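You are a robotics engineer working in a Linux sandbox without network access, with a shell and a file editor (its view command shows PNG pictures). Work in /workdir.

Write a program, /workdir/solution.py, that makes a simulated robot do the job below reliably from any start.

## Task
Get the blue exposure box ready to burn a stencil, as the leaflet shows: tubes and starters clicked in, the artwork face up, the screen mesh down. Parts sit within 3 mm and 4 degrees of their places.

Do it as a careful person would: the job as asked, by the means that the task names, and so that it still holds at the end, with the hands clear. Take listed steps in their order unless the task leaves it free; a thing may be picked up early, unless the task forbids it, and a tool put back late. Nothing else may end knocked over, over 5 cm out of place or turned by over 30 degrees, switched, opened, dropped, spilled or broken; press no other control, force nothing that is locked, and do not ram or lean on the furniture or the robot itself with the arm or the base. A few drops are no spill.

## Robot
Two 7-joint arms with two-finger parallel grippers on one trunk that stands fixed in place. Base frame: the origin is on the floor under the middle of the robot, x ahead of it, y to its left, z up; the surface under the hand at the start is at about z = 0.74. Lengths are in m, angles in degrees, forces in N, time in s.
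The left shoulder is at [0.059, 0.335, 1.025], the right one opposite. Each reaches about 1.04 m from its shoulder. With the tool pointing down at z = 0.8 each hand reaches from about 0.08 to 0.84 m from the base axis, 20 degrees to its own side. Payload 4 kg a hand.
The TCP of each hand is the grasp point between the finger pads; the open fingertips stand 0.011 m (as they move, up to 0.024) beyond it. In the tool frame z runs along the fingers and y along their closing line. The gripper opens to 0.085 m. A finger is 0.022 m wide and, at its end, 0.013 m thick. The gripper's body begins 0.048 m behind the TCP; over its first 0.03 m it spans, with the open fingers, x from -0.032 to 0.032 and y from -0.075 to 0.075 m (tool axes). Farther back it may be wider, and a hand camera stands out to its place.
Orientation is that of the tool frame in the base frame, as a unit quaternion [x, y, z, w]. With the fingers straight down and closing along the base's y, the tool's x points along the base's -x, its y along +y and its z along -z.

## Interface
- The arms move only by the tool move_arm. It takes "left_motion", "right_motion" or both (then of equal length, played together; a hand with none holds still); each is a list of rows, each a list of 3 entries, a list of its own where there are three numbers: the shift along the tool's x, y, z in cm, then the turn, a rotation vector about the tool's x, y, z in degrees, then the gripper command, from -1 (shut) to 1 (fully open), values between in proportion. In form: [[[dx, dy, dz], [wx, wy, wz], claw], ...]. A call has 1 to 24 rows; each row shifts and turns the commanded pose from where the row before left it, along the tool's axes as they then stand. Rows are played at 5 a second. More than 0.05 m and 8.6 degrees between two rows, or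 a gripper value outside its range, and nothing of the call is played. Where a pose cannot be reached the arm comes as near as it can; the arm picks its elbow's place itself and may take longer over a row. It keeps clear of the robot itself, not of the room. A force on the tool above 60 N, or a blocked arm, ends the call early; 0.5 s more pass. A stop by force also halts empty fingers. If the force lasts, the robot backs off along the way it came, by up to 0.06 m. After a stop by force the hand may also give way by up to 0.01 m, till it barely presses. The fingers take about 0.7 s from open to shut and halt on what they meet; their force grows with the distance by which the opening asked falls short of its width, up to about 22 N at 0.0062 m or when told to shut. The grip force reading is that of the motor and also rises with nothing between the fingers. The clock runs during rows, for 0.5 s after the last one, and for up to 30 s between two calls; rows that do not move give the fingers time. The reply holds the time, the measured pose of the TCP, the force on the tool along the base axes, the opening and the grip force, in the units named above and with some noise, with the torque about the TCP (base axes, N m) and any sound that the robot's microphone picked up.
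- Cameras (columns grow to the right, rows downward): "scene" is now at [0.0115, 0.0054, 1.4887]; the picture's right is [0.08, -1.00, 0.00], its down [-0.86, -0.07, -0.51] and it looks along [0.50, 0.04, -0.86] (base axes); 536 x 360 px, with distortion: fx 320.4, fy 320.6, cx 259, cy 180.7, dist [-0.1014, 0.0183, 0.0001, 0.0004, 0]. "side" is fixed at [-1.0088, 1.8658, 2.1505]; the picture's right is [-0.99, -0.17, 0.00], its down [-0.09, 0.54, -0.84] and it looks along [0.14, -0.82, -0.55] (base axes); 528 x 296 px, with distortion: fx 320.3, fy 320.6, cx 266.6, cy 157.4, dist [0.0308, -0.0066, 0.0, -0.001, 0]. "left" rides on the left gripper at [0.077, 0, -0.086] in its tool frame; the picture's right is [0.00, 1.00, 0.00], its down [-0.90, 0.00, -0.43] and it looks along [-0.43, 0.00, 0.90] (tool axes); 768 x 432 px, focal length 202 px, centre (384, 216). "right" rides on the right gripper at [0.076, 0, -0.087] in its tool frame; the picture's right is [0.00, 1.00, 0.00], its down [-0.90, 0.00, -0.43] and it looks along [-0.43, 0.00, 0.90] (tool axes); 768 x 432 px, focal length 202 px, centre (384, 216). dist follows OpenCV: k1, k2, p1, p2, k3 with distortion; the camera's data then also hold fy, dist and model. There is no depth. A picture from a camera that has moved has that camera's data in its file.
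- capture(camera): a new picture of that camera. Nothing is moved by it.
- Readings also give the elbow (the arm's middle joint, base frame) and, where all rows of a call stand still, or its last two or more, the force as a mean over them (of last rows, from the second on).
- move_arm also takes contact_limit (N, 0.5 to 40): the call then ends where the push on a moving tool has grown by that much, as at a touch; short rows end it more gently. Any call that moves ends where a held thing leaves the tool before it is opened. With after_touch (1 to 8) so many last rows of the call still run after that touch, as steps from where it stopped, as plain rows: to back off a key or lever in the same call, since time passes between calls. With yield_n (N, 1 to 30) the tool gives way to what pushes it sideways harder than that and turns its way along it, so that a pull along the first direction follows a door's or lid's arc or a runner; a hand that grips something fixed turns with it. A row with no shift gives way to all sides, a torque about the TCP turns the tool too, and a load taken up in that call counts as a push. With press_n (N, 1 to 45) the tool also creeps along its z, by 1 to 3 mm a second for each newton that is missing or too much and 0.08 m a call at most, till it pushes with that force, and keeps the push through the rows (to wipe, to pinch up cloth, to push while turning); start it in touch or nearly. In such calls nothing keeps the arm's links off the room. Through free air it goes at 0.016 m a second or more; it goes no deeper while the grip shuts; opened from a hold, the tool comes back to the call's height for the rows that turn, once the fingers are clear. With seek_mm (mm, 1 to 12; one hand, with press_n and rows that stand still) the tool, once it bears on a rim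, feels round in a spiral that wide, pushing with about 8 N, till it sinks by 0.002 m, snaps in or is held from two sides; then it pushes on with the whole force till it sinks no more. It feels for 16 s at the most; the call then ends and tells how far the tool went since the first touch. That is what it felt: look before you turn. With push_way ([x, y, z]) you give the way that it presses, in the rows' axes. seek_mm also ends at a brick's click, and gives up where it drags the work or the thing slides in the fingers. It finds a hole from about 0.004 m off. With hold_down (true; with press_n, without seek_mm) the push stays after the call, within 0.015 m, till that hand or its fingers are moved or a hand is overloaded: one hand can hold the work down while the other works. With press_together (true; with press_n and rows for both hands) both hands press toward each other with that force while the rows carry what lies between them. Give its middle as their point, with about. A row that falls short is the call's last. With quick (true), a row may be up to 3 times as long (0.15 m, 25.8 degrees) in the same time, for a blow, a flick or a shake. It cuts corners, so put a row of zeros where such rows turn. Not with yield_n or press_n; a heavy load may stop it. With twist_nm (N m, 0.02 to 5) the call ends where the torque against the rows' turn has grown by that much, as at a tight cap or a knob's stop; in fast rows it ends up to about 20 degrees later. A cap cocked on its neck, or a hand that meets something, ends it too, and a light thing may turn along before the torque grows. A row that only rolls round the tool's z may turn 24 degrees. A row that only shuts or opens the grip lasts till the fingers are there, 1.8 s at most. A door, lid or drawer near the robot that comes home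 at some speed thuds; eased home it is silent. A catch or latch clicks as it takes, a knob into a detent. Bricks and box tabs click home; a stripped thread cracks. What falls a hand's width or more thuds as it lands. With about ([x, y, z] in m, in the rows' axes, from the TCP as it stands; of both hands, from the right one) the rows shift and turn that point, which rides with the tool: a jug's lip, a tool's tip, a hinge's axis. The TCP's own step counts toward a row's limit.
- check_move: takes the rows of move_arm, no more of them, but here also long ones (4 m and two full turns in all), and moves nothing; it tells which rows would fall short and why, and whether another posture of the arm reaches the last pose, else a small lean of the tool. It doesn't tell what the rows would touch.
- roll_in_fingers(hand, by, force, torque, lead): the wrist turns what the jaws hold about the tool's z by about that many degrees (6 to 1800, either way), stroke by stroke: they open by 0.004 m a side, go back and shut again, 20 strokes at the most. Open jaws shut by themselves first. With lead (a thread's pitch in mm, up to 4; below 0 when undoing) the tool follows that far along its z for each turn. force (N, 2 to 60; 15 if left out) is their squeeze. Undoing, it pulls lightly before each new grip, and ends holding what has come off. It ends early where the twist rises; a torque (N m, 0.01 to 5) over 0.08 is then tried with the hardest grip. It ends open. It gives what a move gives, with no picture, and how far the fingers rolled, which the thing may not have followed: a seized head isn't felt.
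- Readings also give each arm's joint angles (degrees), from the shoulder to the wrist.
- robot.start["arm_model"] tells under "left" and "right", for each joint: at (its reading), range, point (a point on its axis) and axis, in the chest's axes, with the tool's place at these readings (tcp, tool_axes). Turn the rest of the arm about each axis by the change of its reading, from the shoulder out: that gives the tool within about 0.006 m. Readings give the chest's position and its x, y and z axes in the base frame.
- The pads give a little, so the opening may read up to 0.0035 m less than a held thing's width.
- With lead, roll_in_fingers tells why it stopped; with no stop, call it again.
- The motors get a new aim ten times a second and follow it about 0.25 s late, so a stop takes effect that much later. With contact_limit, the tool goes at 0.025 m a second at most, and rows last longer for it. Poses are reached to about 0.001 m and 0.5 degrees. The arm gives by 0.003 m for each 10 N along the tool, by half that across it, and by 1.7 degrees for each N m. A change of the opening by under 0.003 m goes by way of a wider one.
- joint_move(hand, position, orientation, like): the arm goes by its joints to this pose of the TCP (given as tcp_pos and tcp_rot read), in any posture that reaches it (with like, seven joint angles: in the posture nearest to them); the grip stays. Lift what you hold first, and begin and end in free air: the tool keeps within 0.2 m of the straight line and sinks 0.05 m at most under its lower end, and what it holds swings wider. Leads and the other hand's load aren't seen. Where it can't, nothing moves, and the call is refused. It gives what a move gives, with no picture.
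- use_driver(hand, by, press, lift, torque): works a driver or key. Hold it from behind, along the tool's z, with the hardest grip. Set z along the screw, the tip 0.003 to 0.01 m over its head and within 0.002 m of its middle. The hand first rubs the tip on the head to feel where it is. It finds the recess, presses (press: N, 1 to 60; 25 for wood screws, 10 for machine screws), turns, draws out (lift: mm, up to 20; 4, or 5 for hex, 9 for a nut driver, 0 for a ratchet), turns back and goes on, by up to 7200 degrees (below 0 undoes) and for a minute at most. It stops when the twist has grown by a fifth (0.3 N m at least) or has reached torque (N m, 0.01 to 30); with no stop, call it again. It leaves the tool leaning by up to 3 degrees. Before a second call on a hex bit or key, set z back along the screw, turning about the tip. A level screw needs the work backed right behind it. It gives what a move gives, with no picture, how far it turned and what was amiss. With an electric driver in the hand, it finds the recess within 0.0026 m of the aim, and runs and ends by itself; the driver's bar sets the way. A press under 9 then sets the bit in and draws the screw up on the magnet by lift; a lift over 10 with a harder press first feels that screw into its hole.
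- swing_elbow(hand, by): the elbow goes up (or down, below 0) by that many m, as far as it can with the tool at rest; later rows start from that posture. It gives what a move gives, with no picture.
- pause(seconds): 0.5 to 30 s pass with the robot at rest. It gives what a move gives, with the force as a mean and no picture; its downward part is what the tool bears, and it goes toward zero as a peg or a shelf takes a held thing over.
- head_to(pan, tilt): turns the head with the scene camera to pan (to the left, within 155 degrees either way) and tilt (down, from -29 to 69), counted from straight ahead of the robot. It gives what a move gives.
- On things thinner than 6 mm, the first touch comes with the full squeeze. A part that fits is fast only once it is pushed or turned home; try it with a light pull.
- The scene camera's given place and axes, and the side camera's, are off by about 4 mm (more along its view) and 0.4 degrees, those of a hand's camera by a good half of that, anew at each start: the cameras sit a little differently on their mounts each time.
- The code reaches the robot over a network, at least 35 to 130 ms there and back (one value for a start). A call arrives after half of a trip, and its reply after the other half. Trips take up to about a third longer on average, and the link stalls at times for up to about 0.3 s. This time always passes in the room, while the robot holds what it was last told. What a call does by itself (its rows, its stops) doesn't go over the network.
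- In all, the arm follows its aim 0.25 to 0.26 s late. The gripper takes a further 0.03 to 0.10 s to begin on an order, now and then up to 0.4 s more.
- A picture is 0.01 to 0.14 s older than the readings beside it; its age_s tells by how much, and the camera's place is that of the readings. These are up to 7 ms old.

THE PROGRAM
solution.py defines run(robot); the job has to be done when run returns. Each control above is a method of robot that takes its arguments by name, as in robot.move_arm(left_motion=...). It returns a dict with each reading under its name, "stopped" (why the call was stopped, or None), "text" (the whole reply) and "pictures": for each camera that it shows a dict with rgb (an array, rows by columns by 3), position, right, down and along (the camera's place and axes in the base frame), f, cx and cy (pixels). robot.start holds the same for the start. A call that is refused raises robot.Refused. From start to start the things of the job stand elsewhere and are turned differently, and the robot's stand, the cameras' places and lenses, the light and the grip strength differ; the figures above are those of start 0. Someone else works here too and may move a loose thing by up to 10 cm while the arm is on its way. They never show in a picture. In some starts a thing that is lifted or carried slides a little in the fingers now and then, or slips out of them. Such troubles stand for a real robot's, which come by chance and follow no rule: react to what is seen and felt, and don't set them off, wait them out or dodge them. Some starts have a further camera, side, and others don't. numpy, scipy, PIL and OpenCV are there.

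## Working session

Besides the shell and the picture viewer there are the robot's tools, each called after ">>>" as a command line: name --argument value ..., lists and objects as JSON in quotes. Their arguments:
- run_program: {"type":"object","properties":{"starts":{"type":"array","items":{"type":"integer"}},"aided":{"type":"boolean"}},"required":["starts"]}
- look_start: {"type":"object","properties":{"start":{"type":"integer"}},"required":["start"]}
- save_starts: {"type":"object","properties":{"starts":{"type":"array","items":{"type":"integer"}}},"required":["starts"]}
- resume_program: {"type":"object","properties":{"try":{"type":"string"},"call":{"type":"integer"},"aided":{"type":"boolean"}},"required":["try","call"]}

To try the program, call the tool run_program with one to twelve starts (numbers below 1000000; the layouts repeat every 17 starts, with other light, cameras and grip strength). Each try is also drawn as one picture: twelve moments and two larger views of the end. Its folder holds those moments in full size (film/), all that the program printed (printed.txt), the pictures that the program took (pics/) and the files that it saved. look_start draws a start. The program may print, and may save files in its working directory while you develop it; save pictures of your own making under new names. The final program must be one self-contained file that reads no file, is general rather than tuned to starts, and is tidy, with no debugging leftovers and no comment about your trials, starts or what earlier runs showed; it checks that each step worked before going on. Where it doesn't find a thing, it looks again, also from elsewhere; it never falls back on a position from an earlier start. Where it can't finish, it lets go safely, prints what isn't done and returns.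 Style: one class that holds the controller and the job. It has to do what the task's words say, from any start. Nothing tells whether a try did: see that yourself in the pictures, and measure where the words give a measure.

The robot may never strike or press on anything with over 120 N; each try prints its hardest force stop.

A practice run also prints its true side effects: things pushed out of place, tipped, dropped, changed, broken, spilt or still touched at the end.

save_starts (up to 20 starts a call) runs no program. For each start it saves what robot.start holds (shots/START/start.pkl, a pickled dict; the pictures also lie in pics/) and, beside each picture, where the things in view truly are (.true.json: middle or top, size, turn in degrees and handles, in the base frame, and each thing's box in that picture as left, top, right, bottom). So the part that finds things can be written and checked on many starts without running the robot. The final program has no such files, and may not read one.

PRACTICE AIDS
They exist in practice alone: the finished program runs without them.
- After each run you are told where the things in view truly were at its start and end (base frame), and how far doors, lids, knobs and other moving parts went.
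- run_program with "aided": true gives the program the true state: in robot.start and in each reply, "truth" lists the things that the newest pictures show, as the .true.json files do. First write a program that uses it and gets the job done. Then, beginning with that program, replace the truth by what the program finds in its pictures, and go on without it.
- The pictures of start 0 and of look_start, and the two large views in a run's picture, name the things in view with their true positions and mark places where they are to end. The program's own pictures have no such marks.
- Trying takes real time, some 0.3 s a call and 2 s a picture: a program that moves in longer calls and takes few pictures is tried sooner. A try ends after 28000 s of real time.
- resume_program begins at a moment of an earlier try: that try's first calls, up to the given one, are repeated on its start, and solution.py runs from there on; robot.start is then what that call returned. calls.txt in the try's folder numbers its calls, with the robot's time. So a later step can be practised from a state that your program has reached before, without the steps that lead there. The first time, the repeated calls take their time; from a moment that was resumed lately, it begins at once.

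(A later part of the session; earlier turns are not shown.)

View /workdir/v/a.png

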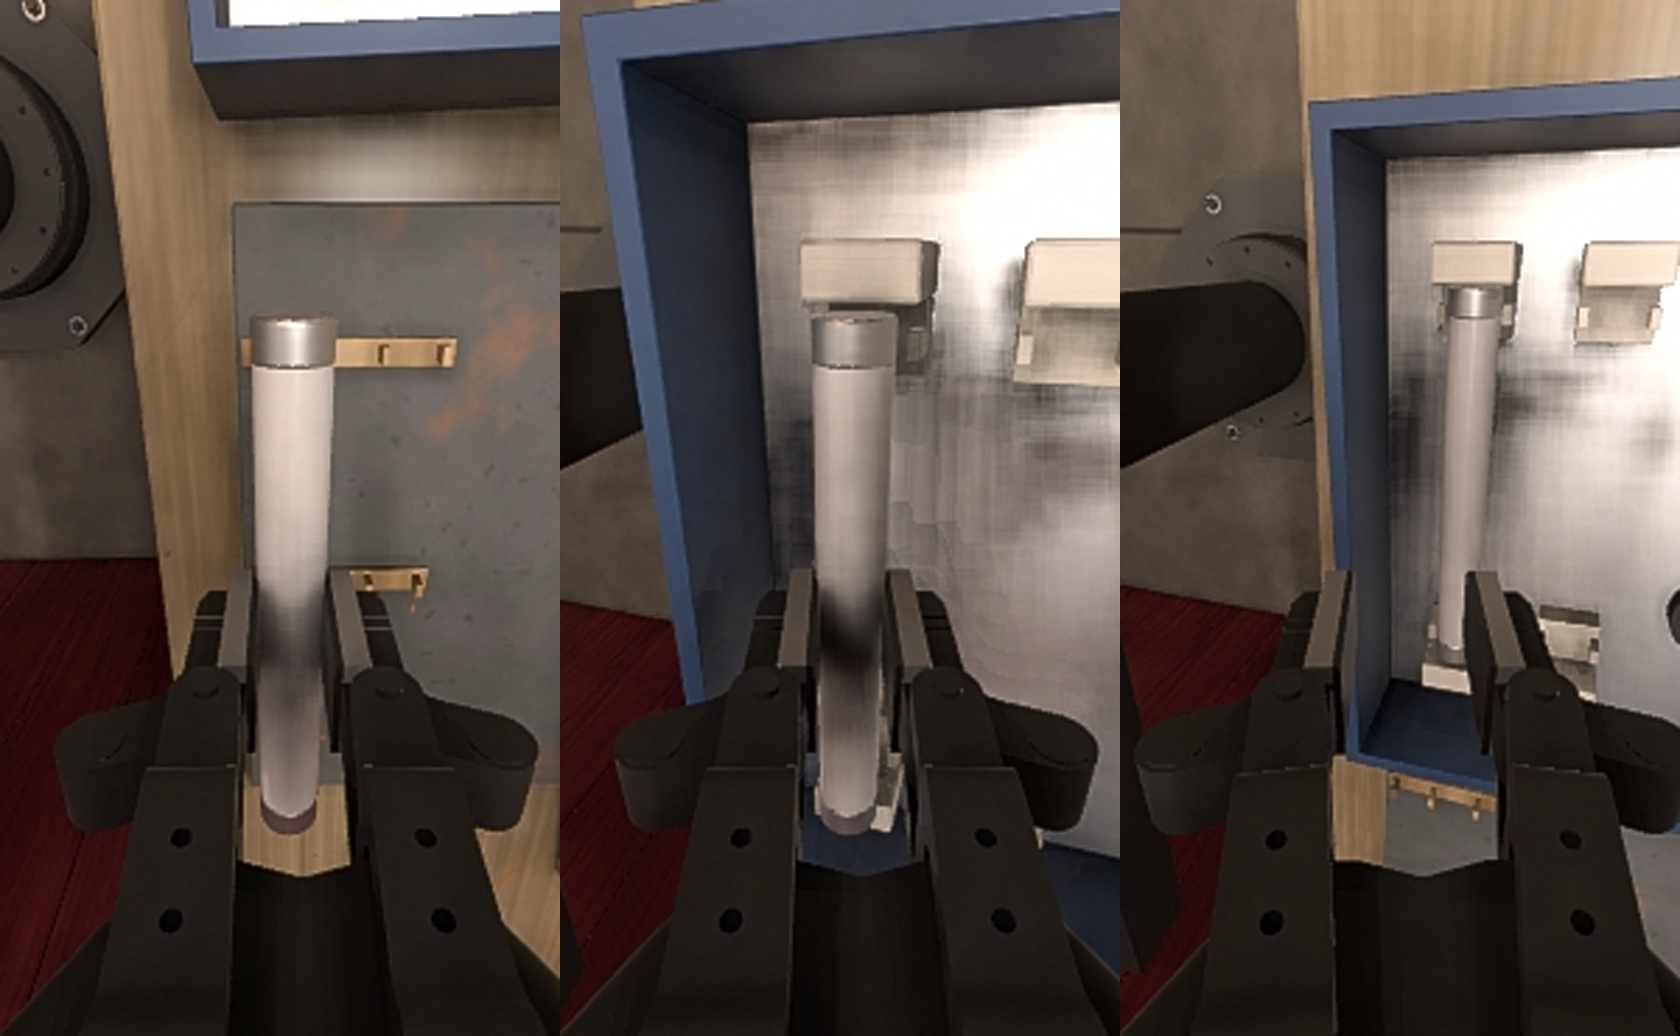

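```bash
cd /workdir && ls && cat src/a_shapes.py
```

```text
all.py
base.py
body.py
col.py
collect.py
dev.py
fitlib.py
g1.py
geo.py
he0.pkl
lay.py
meas.py
o1.txt
o2.txt
old
par.sh
pics
runs
shots
solution.py
src
start0
t1.py
t2.py
t3.py
t4.py
t5.py
v
"""Gets the blue exposure box ready to burn a stencil.

Every part is a small solid model whose edges are fitted to the pictures of the hand cameras.
Each is gripped where the hand has room, measured again in the fingers, lowered into its seat
by touch and checked there before the next one is fetched.
"""
from itertools import product
from types import SimpleNamespace

import cv2
import numpy as np
from scipy.spatial import ConvexHull, cKDTree
from scipy.spatial.transform import Rotation

MM = 0.001
TABLE = 0.74
UP = np.array([0.0, 0.0, 1.0])
DOWN = np.diag([-1.0, 1.0, -1.0, 1.0])
SIDE = {"left": 1, "right": -1}
OPEN = 85.0


# ---------------------------------------------------------------- poses

def pose(place=(0, 0, 0), turn=(0, 0, 0)):
    """A 4 x 4 pose from a place (m) and a rotation vector (degrees)."""
    T = np.eye(4)
    T[:3, :3] = Rotation.from_rotvec(turn, degrees=True).as_matrix()
    T[:3, 3] = place
    return T


def spot(x=0.0, y=0.0, z=0.0, turn=(0, 0, 0)):
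    """A pose from a place in mm."""
    return pose(np.array([x, y, z]) * MM, turn)


def spin(degrees):
    return pose(turn=(0, 0, degrees))


def inv(T):
    return np.linalg.inv(T)


def carry(T, points):
    """Points taken through one pose or through a stack of poses."""
    return np.asarray(points, float) @ np.swapaxes(T[..., :3, :3], -1, -2) + T[..., None, :3, 3]


def nudged(T, step):
    """T turned (step[:3], rad) and shifted (step[3:], m) in its own axes; steps may be stacked."""
    D = np.tile(np.eye(4), step.shape[:-1] + (1, 1))
    D[..., :3, :3] = Rotation.from_rotvec(step[..., :3]).as_matrix()
    D[..., :3, 3] = step[..., 3:]
    return T @ D


def step_between(A, B):
    D = inv(A) @ B
    return np.r_[Rotation.from_matrix(D[:3, :3]).as_rotvec(), D[:3, 3]]


def spread(degrees, millimetres):
    """Six standard deviations in the units of a step."""
    return np.r_[np.radians(degrees) * np.ones(3), np.multiply(millimetres, MM) * np.ones(3)]


def wrap(degrees):
    return (degrees + 180.0) % 360.0 - 180.0


def heading(way):
    return np.degrees(np.arctan2(way[..., 1], way[..., 0]))


def angle(a, b):
    return np.degrees(np.arctan2(np.linalg.norm(np.cross(a, b), axis=-1), np.sum(a * b, -1)))


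def unit(v):
    return v / (np.linalg.norm(v, axis=-1, keepdims=True) + 1e-12)


# ---------------------------------------------------------------- models of the parts (mm)

def oblong(x0, x1, y0, y1):
    return [(x0, y0), (x1, y0), (x1, y1), (x0, y1)]


def cross(long_x, long_y, notch_x, notch_y):
    half = [(long_x, -long_y), (long_x, long_y), (notch_x, long_y), (notch_x, notch_y),
            (-notch_x, notch_y), (-notch_x, long_y)]
    return half + [(-x, -y) for x, y in half]


def loop(corners, z):
    return [((*a, z), (*b, z)) for a, b in zip(corners, corners[1:] + corners[:1])]


def edges(*blocks):
    lines = []
    for *plan, z0, z1 in blocks:
        corners = oblong(*plan)
        lines += loop(corners, z0) + loop(corners, z1) + [((*c, z0), (*c, z1)) for c in corners]
    return lines


def both_ends(*blocks):
    return [b for x0, x1, *rest in blocks for b in ((x0, x1, *rest), (-x1, -x0, *rest))]


def both_sides(*blocks):
    return [b for x0, x1, y0, y1, *z in blocks for b in ((x0, x1, y0, y1, *z), (x0, x1, -y1, -y0, *z))]


def walls(outer_x, outer_y, inner_x, inner_y, z0, z1):
    return (both_ends((inner_x, outer_x, -outer_y, outer_y, z0, z1))
            + both_sides((-outer_x, outer_x, inner_y, outer_y, z0, z1)))


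def ring(radius, z, count, x=0.0):
    turns = np.arange(count) * 2 * np.pi / count
    return [(x + radius * np.cos(a), radius * np.sin(a), z) for a in turns]


def model(name, lines=(), blocks=(), drums=(), circles=(), tints=(), step=3.0, lures=(), tumbled=(),
          **traits):
    """Edge samples and solids of a part.

    blocks: (x0, x1, y0, y1, z0, z1); drums: (x, y, bore, radius, z0, z1);
    circles: (x, y, radius, z); tints: (colour, points that show it);
    lures: offsets at which a fit can look right and be wrong;
    rests, tumbled: poses on a floor, the right way up and not; twins: turns that leave it the same.
    """
    points, ways = [], []
    for a, b in np.array(lines, float).reshape(-1, 2, 3):
        count = int(np.linalg.norm(b - a) / step)
        points += [a + (b - a) * (i + 0.5) / count for i in range(count)]
        ways += [unit(b - a)] * count
    rims = [(x, y, r, z) for x, y, bore, radius, z0, z1 in drums
            for r in (bore, radius) if r for z in (z0, z1)]
    for x, y, r, z in [*circles, *rims]:
        for way in np.array(ring(1.0, 0.0, max(12, int(2 * np.pi * r / step)))):
            points.append(np.array([x, y, z]) + r * way)
            ways.append(np.cross(UP, way))
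    points = np.array(points) * MM
    return SimpleNamespace(
        name=name, points=points, ways=np.array(ways), step=step * MM, lures=lures, tumbled=tumbled,
        blocks=np.array(blocks, float).reshape(-1, 6) * MM,
        drums=np.array(drums, float).reshape(-1, 6) * MM,
        tints=[(colour, np.array(where, float) * MM) for colour, where in tints],
        size=np.linalg.norm(points, axis=1).max(), round=not len(blocks), **traits)


def box_model():
    holders = []
    for y in TUBE_ROWS:
        holders += both_ends((69.2, 80, y - 11.4, y + 11.4, 15, 43.5), (52.4, 69.2, y - 11.4, y + 11.4, 15, 25),
                             (57.5, 63, y + 8.6, y + 11.4, 25, 34), (57.5, 63, y - 11.4, y - 8.6, 25, 34))
    inside = oblong(-104, 104, -79, 79)
    return model(
        "box", edges((-110, 110, -85, 85, 0, 62), *holders) + loop(inside, 62) + loop(inside, 15),
        walls(110, 85, 104, 79, 0, 62) + holders + [(-110, 110, -85, 85, 0, 15)],
        [(x, y, 11.2, 14.7, 15, 22.5) for x, y in SOCKETS],
        tints=[("blue", [(x, y, 58) for x, y in product((-107, 0, 107), (-82, 0, 82)) if x or y])],
        rests=[spin(a) for a in range(0, 360, 3)], twins=[np.eye(4)])


def deck_model():
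    blocks = both_ends((92, 104.5, -40, 40, 13, 31), *both_sides((51, 85, 67, 78, 13, 22)))
    plate = walls(110, 85, 55.8, 46, 6, 13) + both_ends(*both_sides((16, 110, 28.8, 85, 6, 13)))
    lines = (edges((-110, 110, -85, 85, 7, 13), *blocks)
             + loop(cross(55.8, 28.8, 16, 46), 13) + loop(cross(50, 23, 16, 46), 6.5))
    return model("deck", lines, blocks + plate,
                 tints=[("wood", [(x, y, 13) for x, y in product((-72, -34, 34, 72), (-50, 50))])],
                 rests=[spin(a) for a in range(0, 180, 3)], twins=HALF_TURNS)


def artwork_model():
    plate = (-55, 55, -28, 28, 0, 6)
    return model("artwork", edges(plate), [plate],
                 circles=[(x, 0, r, 6) for x, r in product((-25.3, 25.3), (18.4, 22))],
                 tints=[("white", [(x, y, 6) for x, y in product((-48, 0, 48), (-21, 21))])],
                 rests=[spin(a) for a in range(0, 180, 5)], twins=HALF_TURNS)


def screen_model():
    lines = (edges((-90, 90, -65, 65, 0, 20)) + loop(oblong(-68, 68, -43, 43), 20)
             + loop(oblong(-64, 64, -39, 39), 0.5))
    return model("screen", lines, walls(90, 65, 68, 43, 0, 20),
                 tints=[("teal", [(x, y, 0.5) for x, y in product((-45, 0, 45), (-20, 20))])],
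                 rests=[spin(a) for a in range(0, 180, 4)], twins=HALF_TURNS)


def pad_model():
    wood, foam = (-66.5, 66.5, -41.5, 41.5, 13, 22), (-66, 66, -41, 41, 0, 13)
    return model("pad", edges(wood) + loop(oblong(*foam[:4]), 0), [wood, foam],
                 [(0, 0, 0, 8.6, 22, 55)] + [(x, 0, 0, 4, 22, 47) for x in PEGS],
                 tints=[("red", ring(3, 48, 4)), ("wood", [(x, y, 22) for x, y in product((-22, 22), (-28, 28))])],
                 rests=[spin(a) for a in range(0, 180, 5)], twins=HALF_TURNS)


def round_model(name, bore, radius, half, colour, where, **more):
    """A turned part with its axis along z and its origin in its middle."""
    standing = [spot(z=half)] if half < 2 * radius else []
    lying = [spin(a) @ spot(z=radius, turn=(0, 90, 0)) for a in range(0, 180, 15 if standing else 5)]
    twins = [pose(turn=(end, 0, 0)) @ spin(a) for end in (0, 180) for a in np.arange(0, 360, 7.5)]
    return model(name, drums=[(0, 0, bore, radius, -half, half)], tints=[(colour, where)], step=1.5,
                 rests=standing or lying, tumbled=lying if standing else [], twins=twins, **more)


HALF_TURNS = [np.eye(4), spin(180)]
TUBE_ROWS = (46.0, 4.0)
SOCKETS = ((-45.2, -46.4), (45.2, -46.4))
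PEGS = (-42.3, 42.3)
BOX, DECK, ARTWORK, SCREEN, PAD = box_model(), deck_model(), artwork_model(), screen_model(), pad_model()
TUBE = round_model("tube", 0, 7.75, 68, "white", [(0, 0, z) for z in range(-50, 51, 20)],
                   circles=[(0, 0, 7.8, z) for z in (-59.6, 59.6)], lures=[spot(z=z) for z in (-9, -4, 4, 9)])
STARTER = round_model("starter", 0, 10.4, 18, "green", ring(4, 10, 3) + ring(4, -10, 3))
WEIGHT = round_model("weight", 5.5, 21, 10, "grey", ring(13, 0, 6),
                     lures=[pose(turn=way) for way in ring(18, 0, 6)])
```

```bash
cd /workdir && cat src/b_vision.py src/c_hand.py
```

```text
# ---------------------------------------------------------------- pictures

# colour: log of red over green, log of blue over green, width, least brightness
COLOURS = {"blue": (-0.22, 0.3, 0.2, 10), "wood": (0.18, -0.32, 0.13, 40), "white": (0.01, -0.01, 0.09, 135),
           "teal": (-0.66, 0.17, 0.25, 25), "red": (0.9, -0.1, 0.35, 30), "green": (-0.55, -0.38, 0.22, 15),
           "grey": (0.03, -0.02, 0.1, 20)}


def make_view(picture, hand, tool, mount, covered):
    """A hand camera's picture with its slopes; covered holds convex bodies that block the sight."""
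    rgb = cv2.GaussianBlur(picture["rgb"].astype(np.float32), (0, 0), 0.6)
    given = pose(picture["position"])
    given[:3, :3] = Rotation.from_matrix(np.c_[picture["right"], picture["down"], picture["along"]]).as_matrix()
    view = SimpleNamespace(
        hand=hand, tool=tool, given=given, T=nudged(given, mount), f=picture["f"], rgb=rgb, maps={},
        centre=np.array([picture["cx"], picture["cy"]]), free=np.zeros(rgb.shape[:2], np.float32),
        dx=cv2.Scharr(rgb, cv2.CV_32F, 1, 0) / 32, dy=cv2.Scharr(rgb, cv2.CV_32F, 0, 1) / 32)
    view.free[3:-3, 3:-3] = 1
    for body in covered:
        outline = cv2.convexHull(np.clip(pixel(view, body), -3000, 3000).astype(np.int32))
        cv2.fillConvexPoly(view.free, outline, 0)
        cv2.polylines(view.free, [outline], True, 0, 5)
    return view


def pixel(view, points):
    seen = (points - view.T[:3, 3]) @ view.T[:3, :3]
    return seen[..., :2] / np.maximum(seen[..., 2:], 1e-3) * view.f + view.centre


def pick(image, uv):
    """The image's values at a table of pixel places; zero outside."""
    return cv2.remap(image, uv.astype(np.float32), None, cv2.INTER_LINEAR)


def tint(view, colour):
    """How well each pixel agrees with a colour, from 0 to 1."""
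    if colour not in view.maps:
        red, blue, width, least = COLOURS[colour]
        r, g, b = cv2.split(np.log(view.rgb + 8))
        off = ((r - g - red) ** 2 + (b - g - blue) ** 2) / width ** 2
        view.maps[colour] = np.clip(view.rgb.max(2) / least * 3 - 2.4, 0, 1) / (1 + off ** 2) * view.free
    return view.maps[colour]


def doubled(dx, dy):
    """Slopes as vectors of twice their angle, which makes both signs of an edge alike."""
    flat, slant, power = [a.sum(-1) for a in (dx * dx - dy * dy, 2 * dx * dy, dx * dx + dy * dy)]
    return np.stack([flat, slant], -1) / (power[..., None] + 60)


def doubled_normal(way):
    x, y = np.moveaxis(unit(way[..., :2]), -1, 0)
    return np.stack([y * y - x * x, -2 * x * y], -1)


def grain(view, blur):
    if blur not in view.maps:
        view.maps[blur] = cv2.GaussianBlur(doubled(view.dx, view.dy) * view.free[..., None], (0, 0), blur)
    return view.maps[blur]


def hidden(shape, points, eye, skin=0.15 * MM):
    """Which points the shape's solids hide from the eye (all in the shape's frame)."""
    ray = eye - points
    ray[np.abs(ray) < 1e-9] = 1e-9
    a = (shape.blocks[:, None, 0::2] + skin - points) / ray
    b = (shape.blocks[:, None, 1::2] - skin - points) / ray
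    near, far = np.minimum(a, b).max(2), np.maximum(a, b).min(2)
    out = ((near < far) & (far > 0) & (near < 1)).any(0)
    for x, y, bore, radius, z0, z1 in shape.drums:
        t0, t1 = np.clip(np.sort((np.array([[z0 + skin], [z1 - skin]]) - points[:, 2]) / ray[:, 2], 0), 0, 1)
        start, way = points[:, :2] - (x, y), ray[:, :2]
        nearest = np.clip(-(start * way).sum(1) / (way * way).sum(1), t0, t1)
        r0, r1, least = (np.linalg.norm(start + way * t[:, None], axis=1) for t in (t0, t1, nearest))
        out |= (t1 > t0) & (least < radius - skin) & (np.maximum(r0, r1) > bore + skin)
    return out


def outline(shape, eye):
    """Edge points and their directions as they are seen from the eye (in the shape's frame)."""
    points, ways = [shape.points], [shape.ways]
    for x, y, _, radius, z0, z1 in shape.drums:
        count = min(int((z1 - z0) / shape.step), 32)
        heights = z0 + (z1 - z0) * (np.arange(count) + 0.5) / count
        half = np.arccos(min(1.0, radius / (np.hypot(eye[0] - x, eye[1] - y) + 1e-9)))
        for a in np.arctan2(eye[1] - y, eye[0] - x) + np.array([-half, half]):
            points.append((x + radius * np.cos(a), y + radius * np.sin(a), 0) + np.outer(heights, UP))
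            ways.append(np.tile(UP, (count, 1)))
    points, ways = np.vstack(points), np.vstack(ways)
    shown = ~hidden(shape, points, eye)
    return points[shown], ways[shown]


def in_sight(view, points, others):
    shown = pick(view.free, pixel(view, points)[None])[0] > 0.99
    eye = view.T[:3, 3]
    for shape, T in others:
        rays = unit(points - eye)
        off = np.linalg.norm(np.cross(rays, T[:3, 3] - eye), axis=1)
        doubt = shown & (off < shape.size)
        if doubt.any():
            shown[doubt] = ~hidden(shape, carry(inv(T), points[doubt]), carry(inv(T), [eye])[0], 0.4 * MM)
    return shown


def visible(view, shape, T, others):
    """The shape's edge points that the view should show, and their normals in the picture."""
    points, ways = outline(shape, carry(inv(T), [view.T[:3, 3]])[0])
    shown = in_sight(view, carry(T, points), others)
    points, ways = points[shown], ways[shown]
    along = pixel(view, carry(T, points + ways * 1e-4)) - pixel(view, carry(T, points))
    return points, unit(along[:, ::-1] * (1, -1))


def match(view, T, points, normals, reach):
    """For each edge point the nearest clear edge of the picture across it, within reach pixels."""
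    uv = pixel(view, carry(T, points))
    steps = np.arange(-reach - 0.5, reach + 0.6, 0.5)
    line = uv[:, None] + normals[:, None] * steps[:, None]
    dx, dy = pick(view.dx, line), pick(view.dy, line)
    nx, ny = normals.T[:, :, None, None]
    across, along = np.linalg.norm(dx * nx + dy * ny, axis=2), np.linalg.norm(dx * ny - dy * nx, axis=2)
    mid = across[:, 1:-1]
    peak = (mid >= across[:, :-2]) & (mid > across[:, 2:]) & (mid > 1.2 * along[:, 1:-1])
    k = (peak * mid / (mid + 8) * np.exp(-(steps[1:-1] / reach) ** 2)).argmax(1)
    i = np.arange(len(k))
    a, b, c = across[i, k], across[i, k + 1], across[i, k + 2]
    off = steps[k + 1] + 0.25 * np.clip((a - c) / np.minimum(a - 2 * b + c, -1e-6), -1, 1)
    return SimpleNamespace(view=view, points=points, normals=normals, at=uv + normals * off[:, None],
                           off=off, sure=peak[i, k] * b ** 2 / (b ** 2 + along[i, k + 1] ** 2 + 9))


def misses(found, T):
    """How far (pixels) the matched edges lie from the shape at pose T."""
    return ((pixel(found.view, carry(T, found.points)) - found.at) * found.normals).sum(-1)


def solve(misses_of, sure, pull, stiffness, scale):
    """The small step that makes the misses least, with outliers ignored and a pull to the prior."""
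    base = misses_of(np.zeros(len(pull)))
    slope = np.stack([misses_of(e) - base for e in np.eye(len(pull)) * 1e-6], 1) / 1e-6
    step = np.zeros(len(pull))
    for _ in range(5):
        weighted = slope.T * sure / (1 + ((base + slope @ step) / scale) ** 2) ** 2
        step = np.linalg.solve(weighted @ slope + np.diag(stiffness), stiffness * pull - weighted @ base)
    return step


def fit(shape, T, views, others=(), sigma=spread(15, 20), prior=None, reaches=(3, 2, 1.5, 1.5)):
    """The pose near T at which the shape's edges meet those of the views; score tells how well."""
    prior = T if prior is None else prior
    seen = [(view, *visible(view, shape, T, others)) for view in views]
    seen = [s for s in seen if len(s[1]) >= 20]
    if not seen:
        return SimpleNamespace(T=T, score=0.0, count=0, matches=[])
    for reach in reaches:
        found = [match(view, T, points, normals, reach) for view, points, normals in seen]
        sure = np.concatenate([f.sure for f in found])
        T = nudged(T, solve(lambda step: np.concatenate([misses(f, nudged(T, step)) for f in found]),
                            sure, step_between(T, prior), 0.5 / sigma ** 2, 0.4 * reach))
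    hits = sure / (1 + (np.concatenate([misses(f, T) for f in found]) / 0.9) ** 4)
    return SimpleNamespace(T=T, score=hits.mean() * colour_share(shape, T, views, others),
                           count=len(hits), matches=found)


def colour_share(shape, T, views, others):
    """1 where the shape shows its colours, less where it doesn't."""
    share = 1.0
    for colour, points in shape.tints:
        points = carry(T, points)
        values = np.concatenate([pick(tint(v, colour), pixel(v, points)[None])[0][in_sight(v, points, others)]
                                 for v in views])
        if len(values):
            share *= min(1.0, 0.3 + 1.4 * values.mean())
    return share


def settle(shape, T, views, others, sigma):
    """A pose within about sigma of T whose edges lie on those of the views, by a shrinking cloud of trials."""
    random = np.random.default_rng(0)
    middle, scatter = np.zeros(6), np.diag(sigma ** 2)
    for blur in (2.5, 2.5, 2.5, 1.2, 1.2, 1.2, 1.2):
        steps = random.multivariate_normal(middle, scatter, 300)
        trials, centre = nudged(T, steps), nudged(T, middle)
        total, count = np.zeros(len(steps)), 1
        for view in views:
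            points, normals = visible(view, shape, centre, others)
            if len(points) >= 20:
                some = slice(None, None, len(points) // 100 + 1)
                edge = pick(grain(view, blur), pixel(view, carry(trials, points[some])))
                total -= (edge * doubled_normal(normals[some])).sum((1, 2))
                count += edge.shape[1]
        best = steps[np.argsort(0.002 * ((steps / sigma) ** 2).sum(1) - total / count)[:24]]
        middle, scatter = best.mean(0), 1.2 * np.cov(best.T) + 0.03 * scatter
    return nudged(T, middle)


def measure(shape, T, views, others=(), sigma=spread(5, 4)):
    """The best fit of a shape that lies within about sigma of T."""
    best = max((fit(shape, start, views, others, 2 * sigma, T)
                for start in (T, settle(shape, T, views, others, sigma))), key=lambda f: f.score)
    rivals = [fit(shape, best.T @ lure, views, others, 2 * sigma) for lure in shape.lures]
    return max([best] + rivals, key=lambda f: f.score)


def plan_views(views, middle, half, cell):
    """A function that gives the views' edges or a colour as a map of a level plane, mean over the views."""
    x, y = (np.arange(c - h, c + h, cell) for c, h in zip(middle, half))
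    plane = np.stack([*np.meshgrid(x, y), np.zeros((len(y), len(x)))], -1).astype(np.float32)
    maps = {}

    def layer(level, colour=None):
        if (level, colour) not in maps:
            total, count = 0.0, 0.4
            for view in views:
                uv = pixel(view, plane + (TABLE + level * cell) * UP)
                steep = (view.T[2, 3] - TABLE) / np.linalg.norm(plane + TABLE * UP - view.T[:3, 3], axis=2)
                weight = (cv2.erode(pick(view.free, uv), None) * steep ** 4).astype(np.float32)[..., None]
                if colour:
                    value = pick(tint(view, colour), uv)[..., None]
                else:
                    image = pick(view.rgb, uv)
                    value = doubled(*(cv2.Sobel(image, -1, *d) / 10 for d in ((1, 0), (0, 1))))
                total, count = total + value * weight, count + weight
            maps[level, colour] = [cv2.GaussianBlur(m, (0, 0), 0.6) for m in np.moveaxis(total / count, -1, 0)]
        return maps[level, colour]

    layer.plane, layer.cell = plane, cell
    return layer


def sweep(shape, rests, layer, others, count):
    """The places on a map where the shape, in one of these poses over the table, is likeliest."""
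    rows, columns = layer.plane.shape[:2]
    best, which = np.zeros((rows, columns), np.float32), np.zeros((rows, columns), int)

    def add(total, image, point, weight):
        dx, dy = np.round(point[:2] / layer.cell).astype(int)
        part = total[max(0, -dy):rows - max(0, dy), max(0, -dx):columns - max(0, dx)]
        part += image[max(0, dy):rows - max(0, -dy), max(0, dx):columns - max(0, -dx)] * np.float32(weight)

    for index, T in enumerate(rests):
        points, ways = outline(shape, carry(inv(T), [UP * 50])[0])
        points, ways = carry(T, points), ways @ T[:3, :3].T
        level = np.flatnonzero(np.abs(ways[:, 2]) < 0.7)
        some = level[::len(level) // 60 + 1]
        total = np.zeros((rows, columns), np.float32)
        for point, normal in zip(points[some], doubled_normal(ways[some])):
            for image, weight in zip(layer(round(point[2] / layer.cell)), normal):
                add(total, image, point, weight / len(some))
        for colour, where in shape.tints:
            for point in carry(T, where):
                add(total, layer(round(point[2] / layer.cell), colour)[0], point, 0.3 / len(where) / len(shape.tints))
        which[total > best] = index
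        best = np.maximum(best, total)
    found = []
    for _ in range(20 * count):
        row, column = np.unravel_index(best.argmax(), best.shape)
        T = pose(layer.plane[row, column] + TABLE * UP) @ rests[which[row, column]]
        cv2.circle(best, (int(column), int(row)), int(0.25 * shape.size / layer.cell) + 2, 0, -1)
        if not collides(shape, T, others):
            found.append(T)
        if len(found) == count:
            break
    return found


def calibrate(views, T):
    """The step from a hand camera's given place to its true one, from views of the box on the table."""
    alone = [fit(BOX, settle(BOX, T, [view], (), spread(1, 4)), [view]) for view in views]
    found = [f.matches[0] for f in alone if f.count > 300 and f.score > 0.5]
    if len(found) < 3:
        return None
    level = pose([*T[:2, 3], TABLE], heading(T[:3, 0]) * UP)
    sigma = np.r_[spread(0.2, 5), spread((0.03, 0.03, 5), (20, 20, 0.05))]
    both = np.zeros(12)

    def all_misses(step):
        for f in found:
            f.view.T = nudged(f.view.given, (both + step)[:6])
        return np.concatenate([misses(f, nudged(level, (both + step)[6:])) for f in found])

    for scale in (100, 10, 3, 1.5):
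        both += solve(all_misses, np.concatenate([f.sure for f in found]), -both, 5 / sigma ** 2, scale)
    return both[:6], nudged(level, both[6:])


def stereo(first, second):
    """Points of the room (base frame) from two views taken a few centimetres apart."""
    base = second.T[:3, 3] - first.T[:3, 3]
    right = unit(base)
    below = unit(np.cross(-UP, right))
    axes = np.c_[right, below, np.cross(right, below)]
    focal, middle = 150.0, np.array([360, 130])
    u, v = np.meshgrid(np.arange(2 * middle[0]), np.arange(2 * middle[1]))
    rays = np.stack([(u - middle[0]) / focal, (v - middle[1]) / focal, np.ones(u.shape)], -1) @ axes.T
    greys, free = [], []
    for view in (first, second):
        uv = pixel(view, view.T[:3, 3] + rays)
        greys.append(pick(view.rgb, uv).astype(np.uint8))
        free.append(cv2.erode(pick(view.free, uv), np.ones((7, 7))) > 0.99)
    matcher = cv2.StereoSGBM_create(0, 64, 5, P1=400, P2=3000, disp12MaxDiff=1, uniquenessRatio=20,
                                    speckleWindowSize=150, speckleRange=1)
    shift = matcher.compute(*greys) / 16
    lively = cv2.blur(np.abs(cv2.Sobel(greys[0], cv2.CV_32F, 1, 0)).sum(2), (3, 3)) > 24
    good = (shift > 4) & lively & free[0] & free[1][v, np.maximum(u - shift, 0).astype(int)]
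    return first.T[:3, 3] + rays[good] * (focal * np.linalg.norm(base) / shift[good])[:, None]


def distance(shape, points):
    """Signed distance of points (in the shape's frame) from its solids."""
    p = points[..., None, :]
    outside = [np.maximum(shape.blocks[:, 0::2] - p, p - shape.blocks[:, 1::2])]
    x, y, bore, radius, z0, z1 = shape.drums.T
    r = np.hypot(p[..., 0] - x, p[..., 1] - y)
    outside.append(np.stack([np.maximum(r - radius, np.where(bore > 0, bore - r, -1)),
                             np.maximum(z0 - p[..., 2], p[..., 2] - z1)], -1))
    return np.concatenate([np.linalg.norm(np.maximum(d, 0), axis=-1) + np.minimum(d.max(-1), 0)
                           for d in outside], -1).min(-1)


def collides(shape, T, others):
    """Whether a shape at T would be well inside the table or one of the others."""
    points = carry(T, np.vstack([shape.points, shape.points * 0.6]))
    return points[:, 2].min() < TABLE - 8 * MM or any(
        np.linalg.norm(T[:3, 3] - To[:3, 3]) < shape.size + other.size
        and np.mean(distance(other, carry(inv(To), points)) < -1.5 * MM) > 0.04 for other, To in others)


# ---------------------------------------------------------------- the hand and the arm

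def tip(gap):
    """How far (mm) the fingertips stand beyond the grasp point at an opening (mm)."""
    return 10.8 + 57.5 * (np.sqrt(1 - ((gap / 2 - 5.7) / 57.5) ** 2) - 0.768)


def hand_bodies(gap):
    """Convex bodies (corner points, tool frame) of the fingers, their links and the palm."""
    g, t = gap / 2, tip(gap)
    sides = [(11, [(g, t), (g + 8, t), (g + 13, t - 12), (g + 21, t - 38), (g, t - 38)]),
             (14, [(g + 2, t - 38), (g + 14, t - 20), (g + 26, t - 30), (g + 32, t - 46), (g + 32, t - 58), (g + 2, t - 52)]),
             (19.5, [(g + 1, t - 44), (g + 8, t - 37), (g + 15, t - 44), (21, -80), (6, -80)]),
             (14, [(56, -44), (66, -34), (75, -42), (69, -95), (54, -95)])]
    bodies = [[(x, s * y, z) for y, z in profile for x in (-half, half)] for half, profile in sides for s in (1, -1)]
    bodies.append([(s * x, y, z) for x, z in ((18, -60), (32, -72), (38, -95)) for y in (-38, 38) for s in (1, -1)])
    return [np.array(body) * MM for body in bodies]
```

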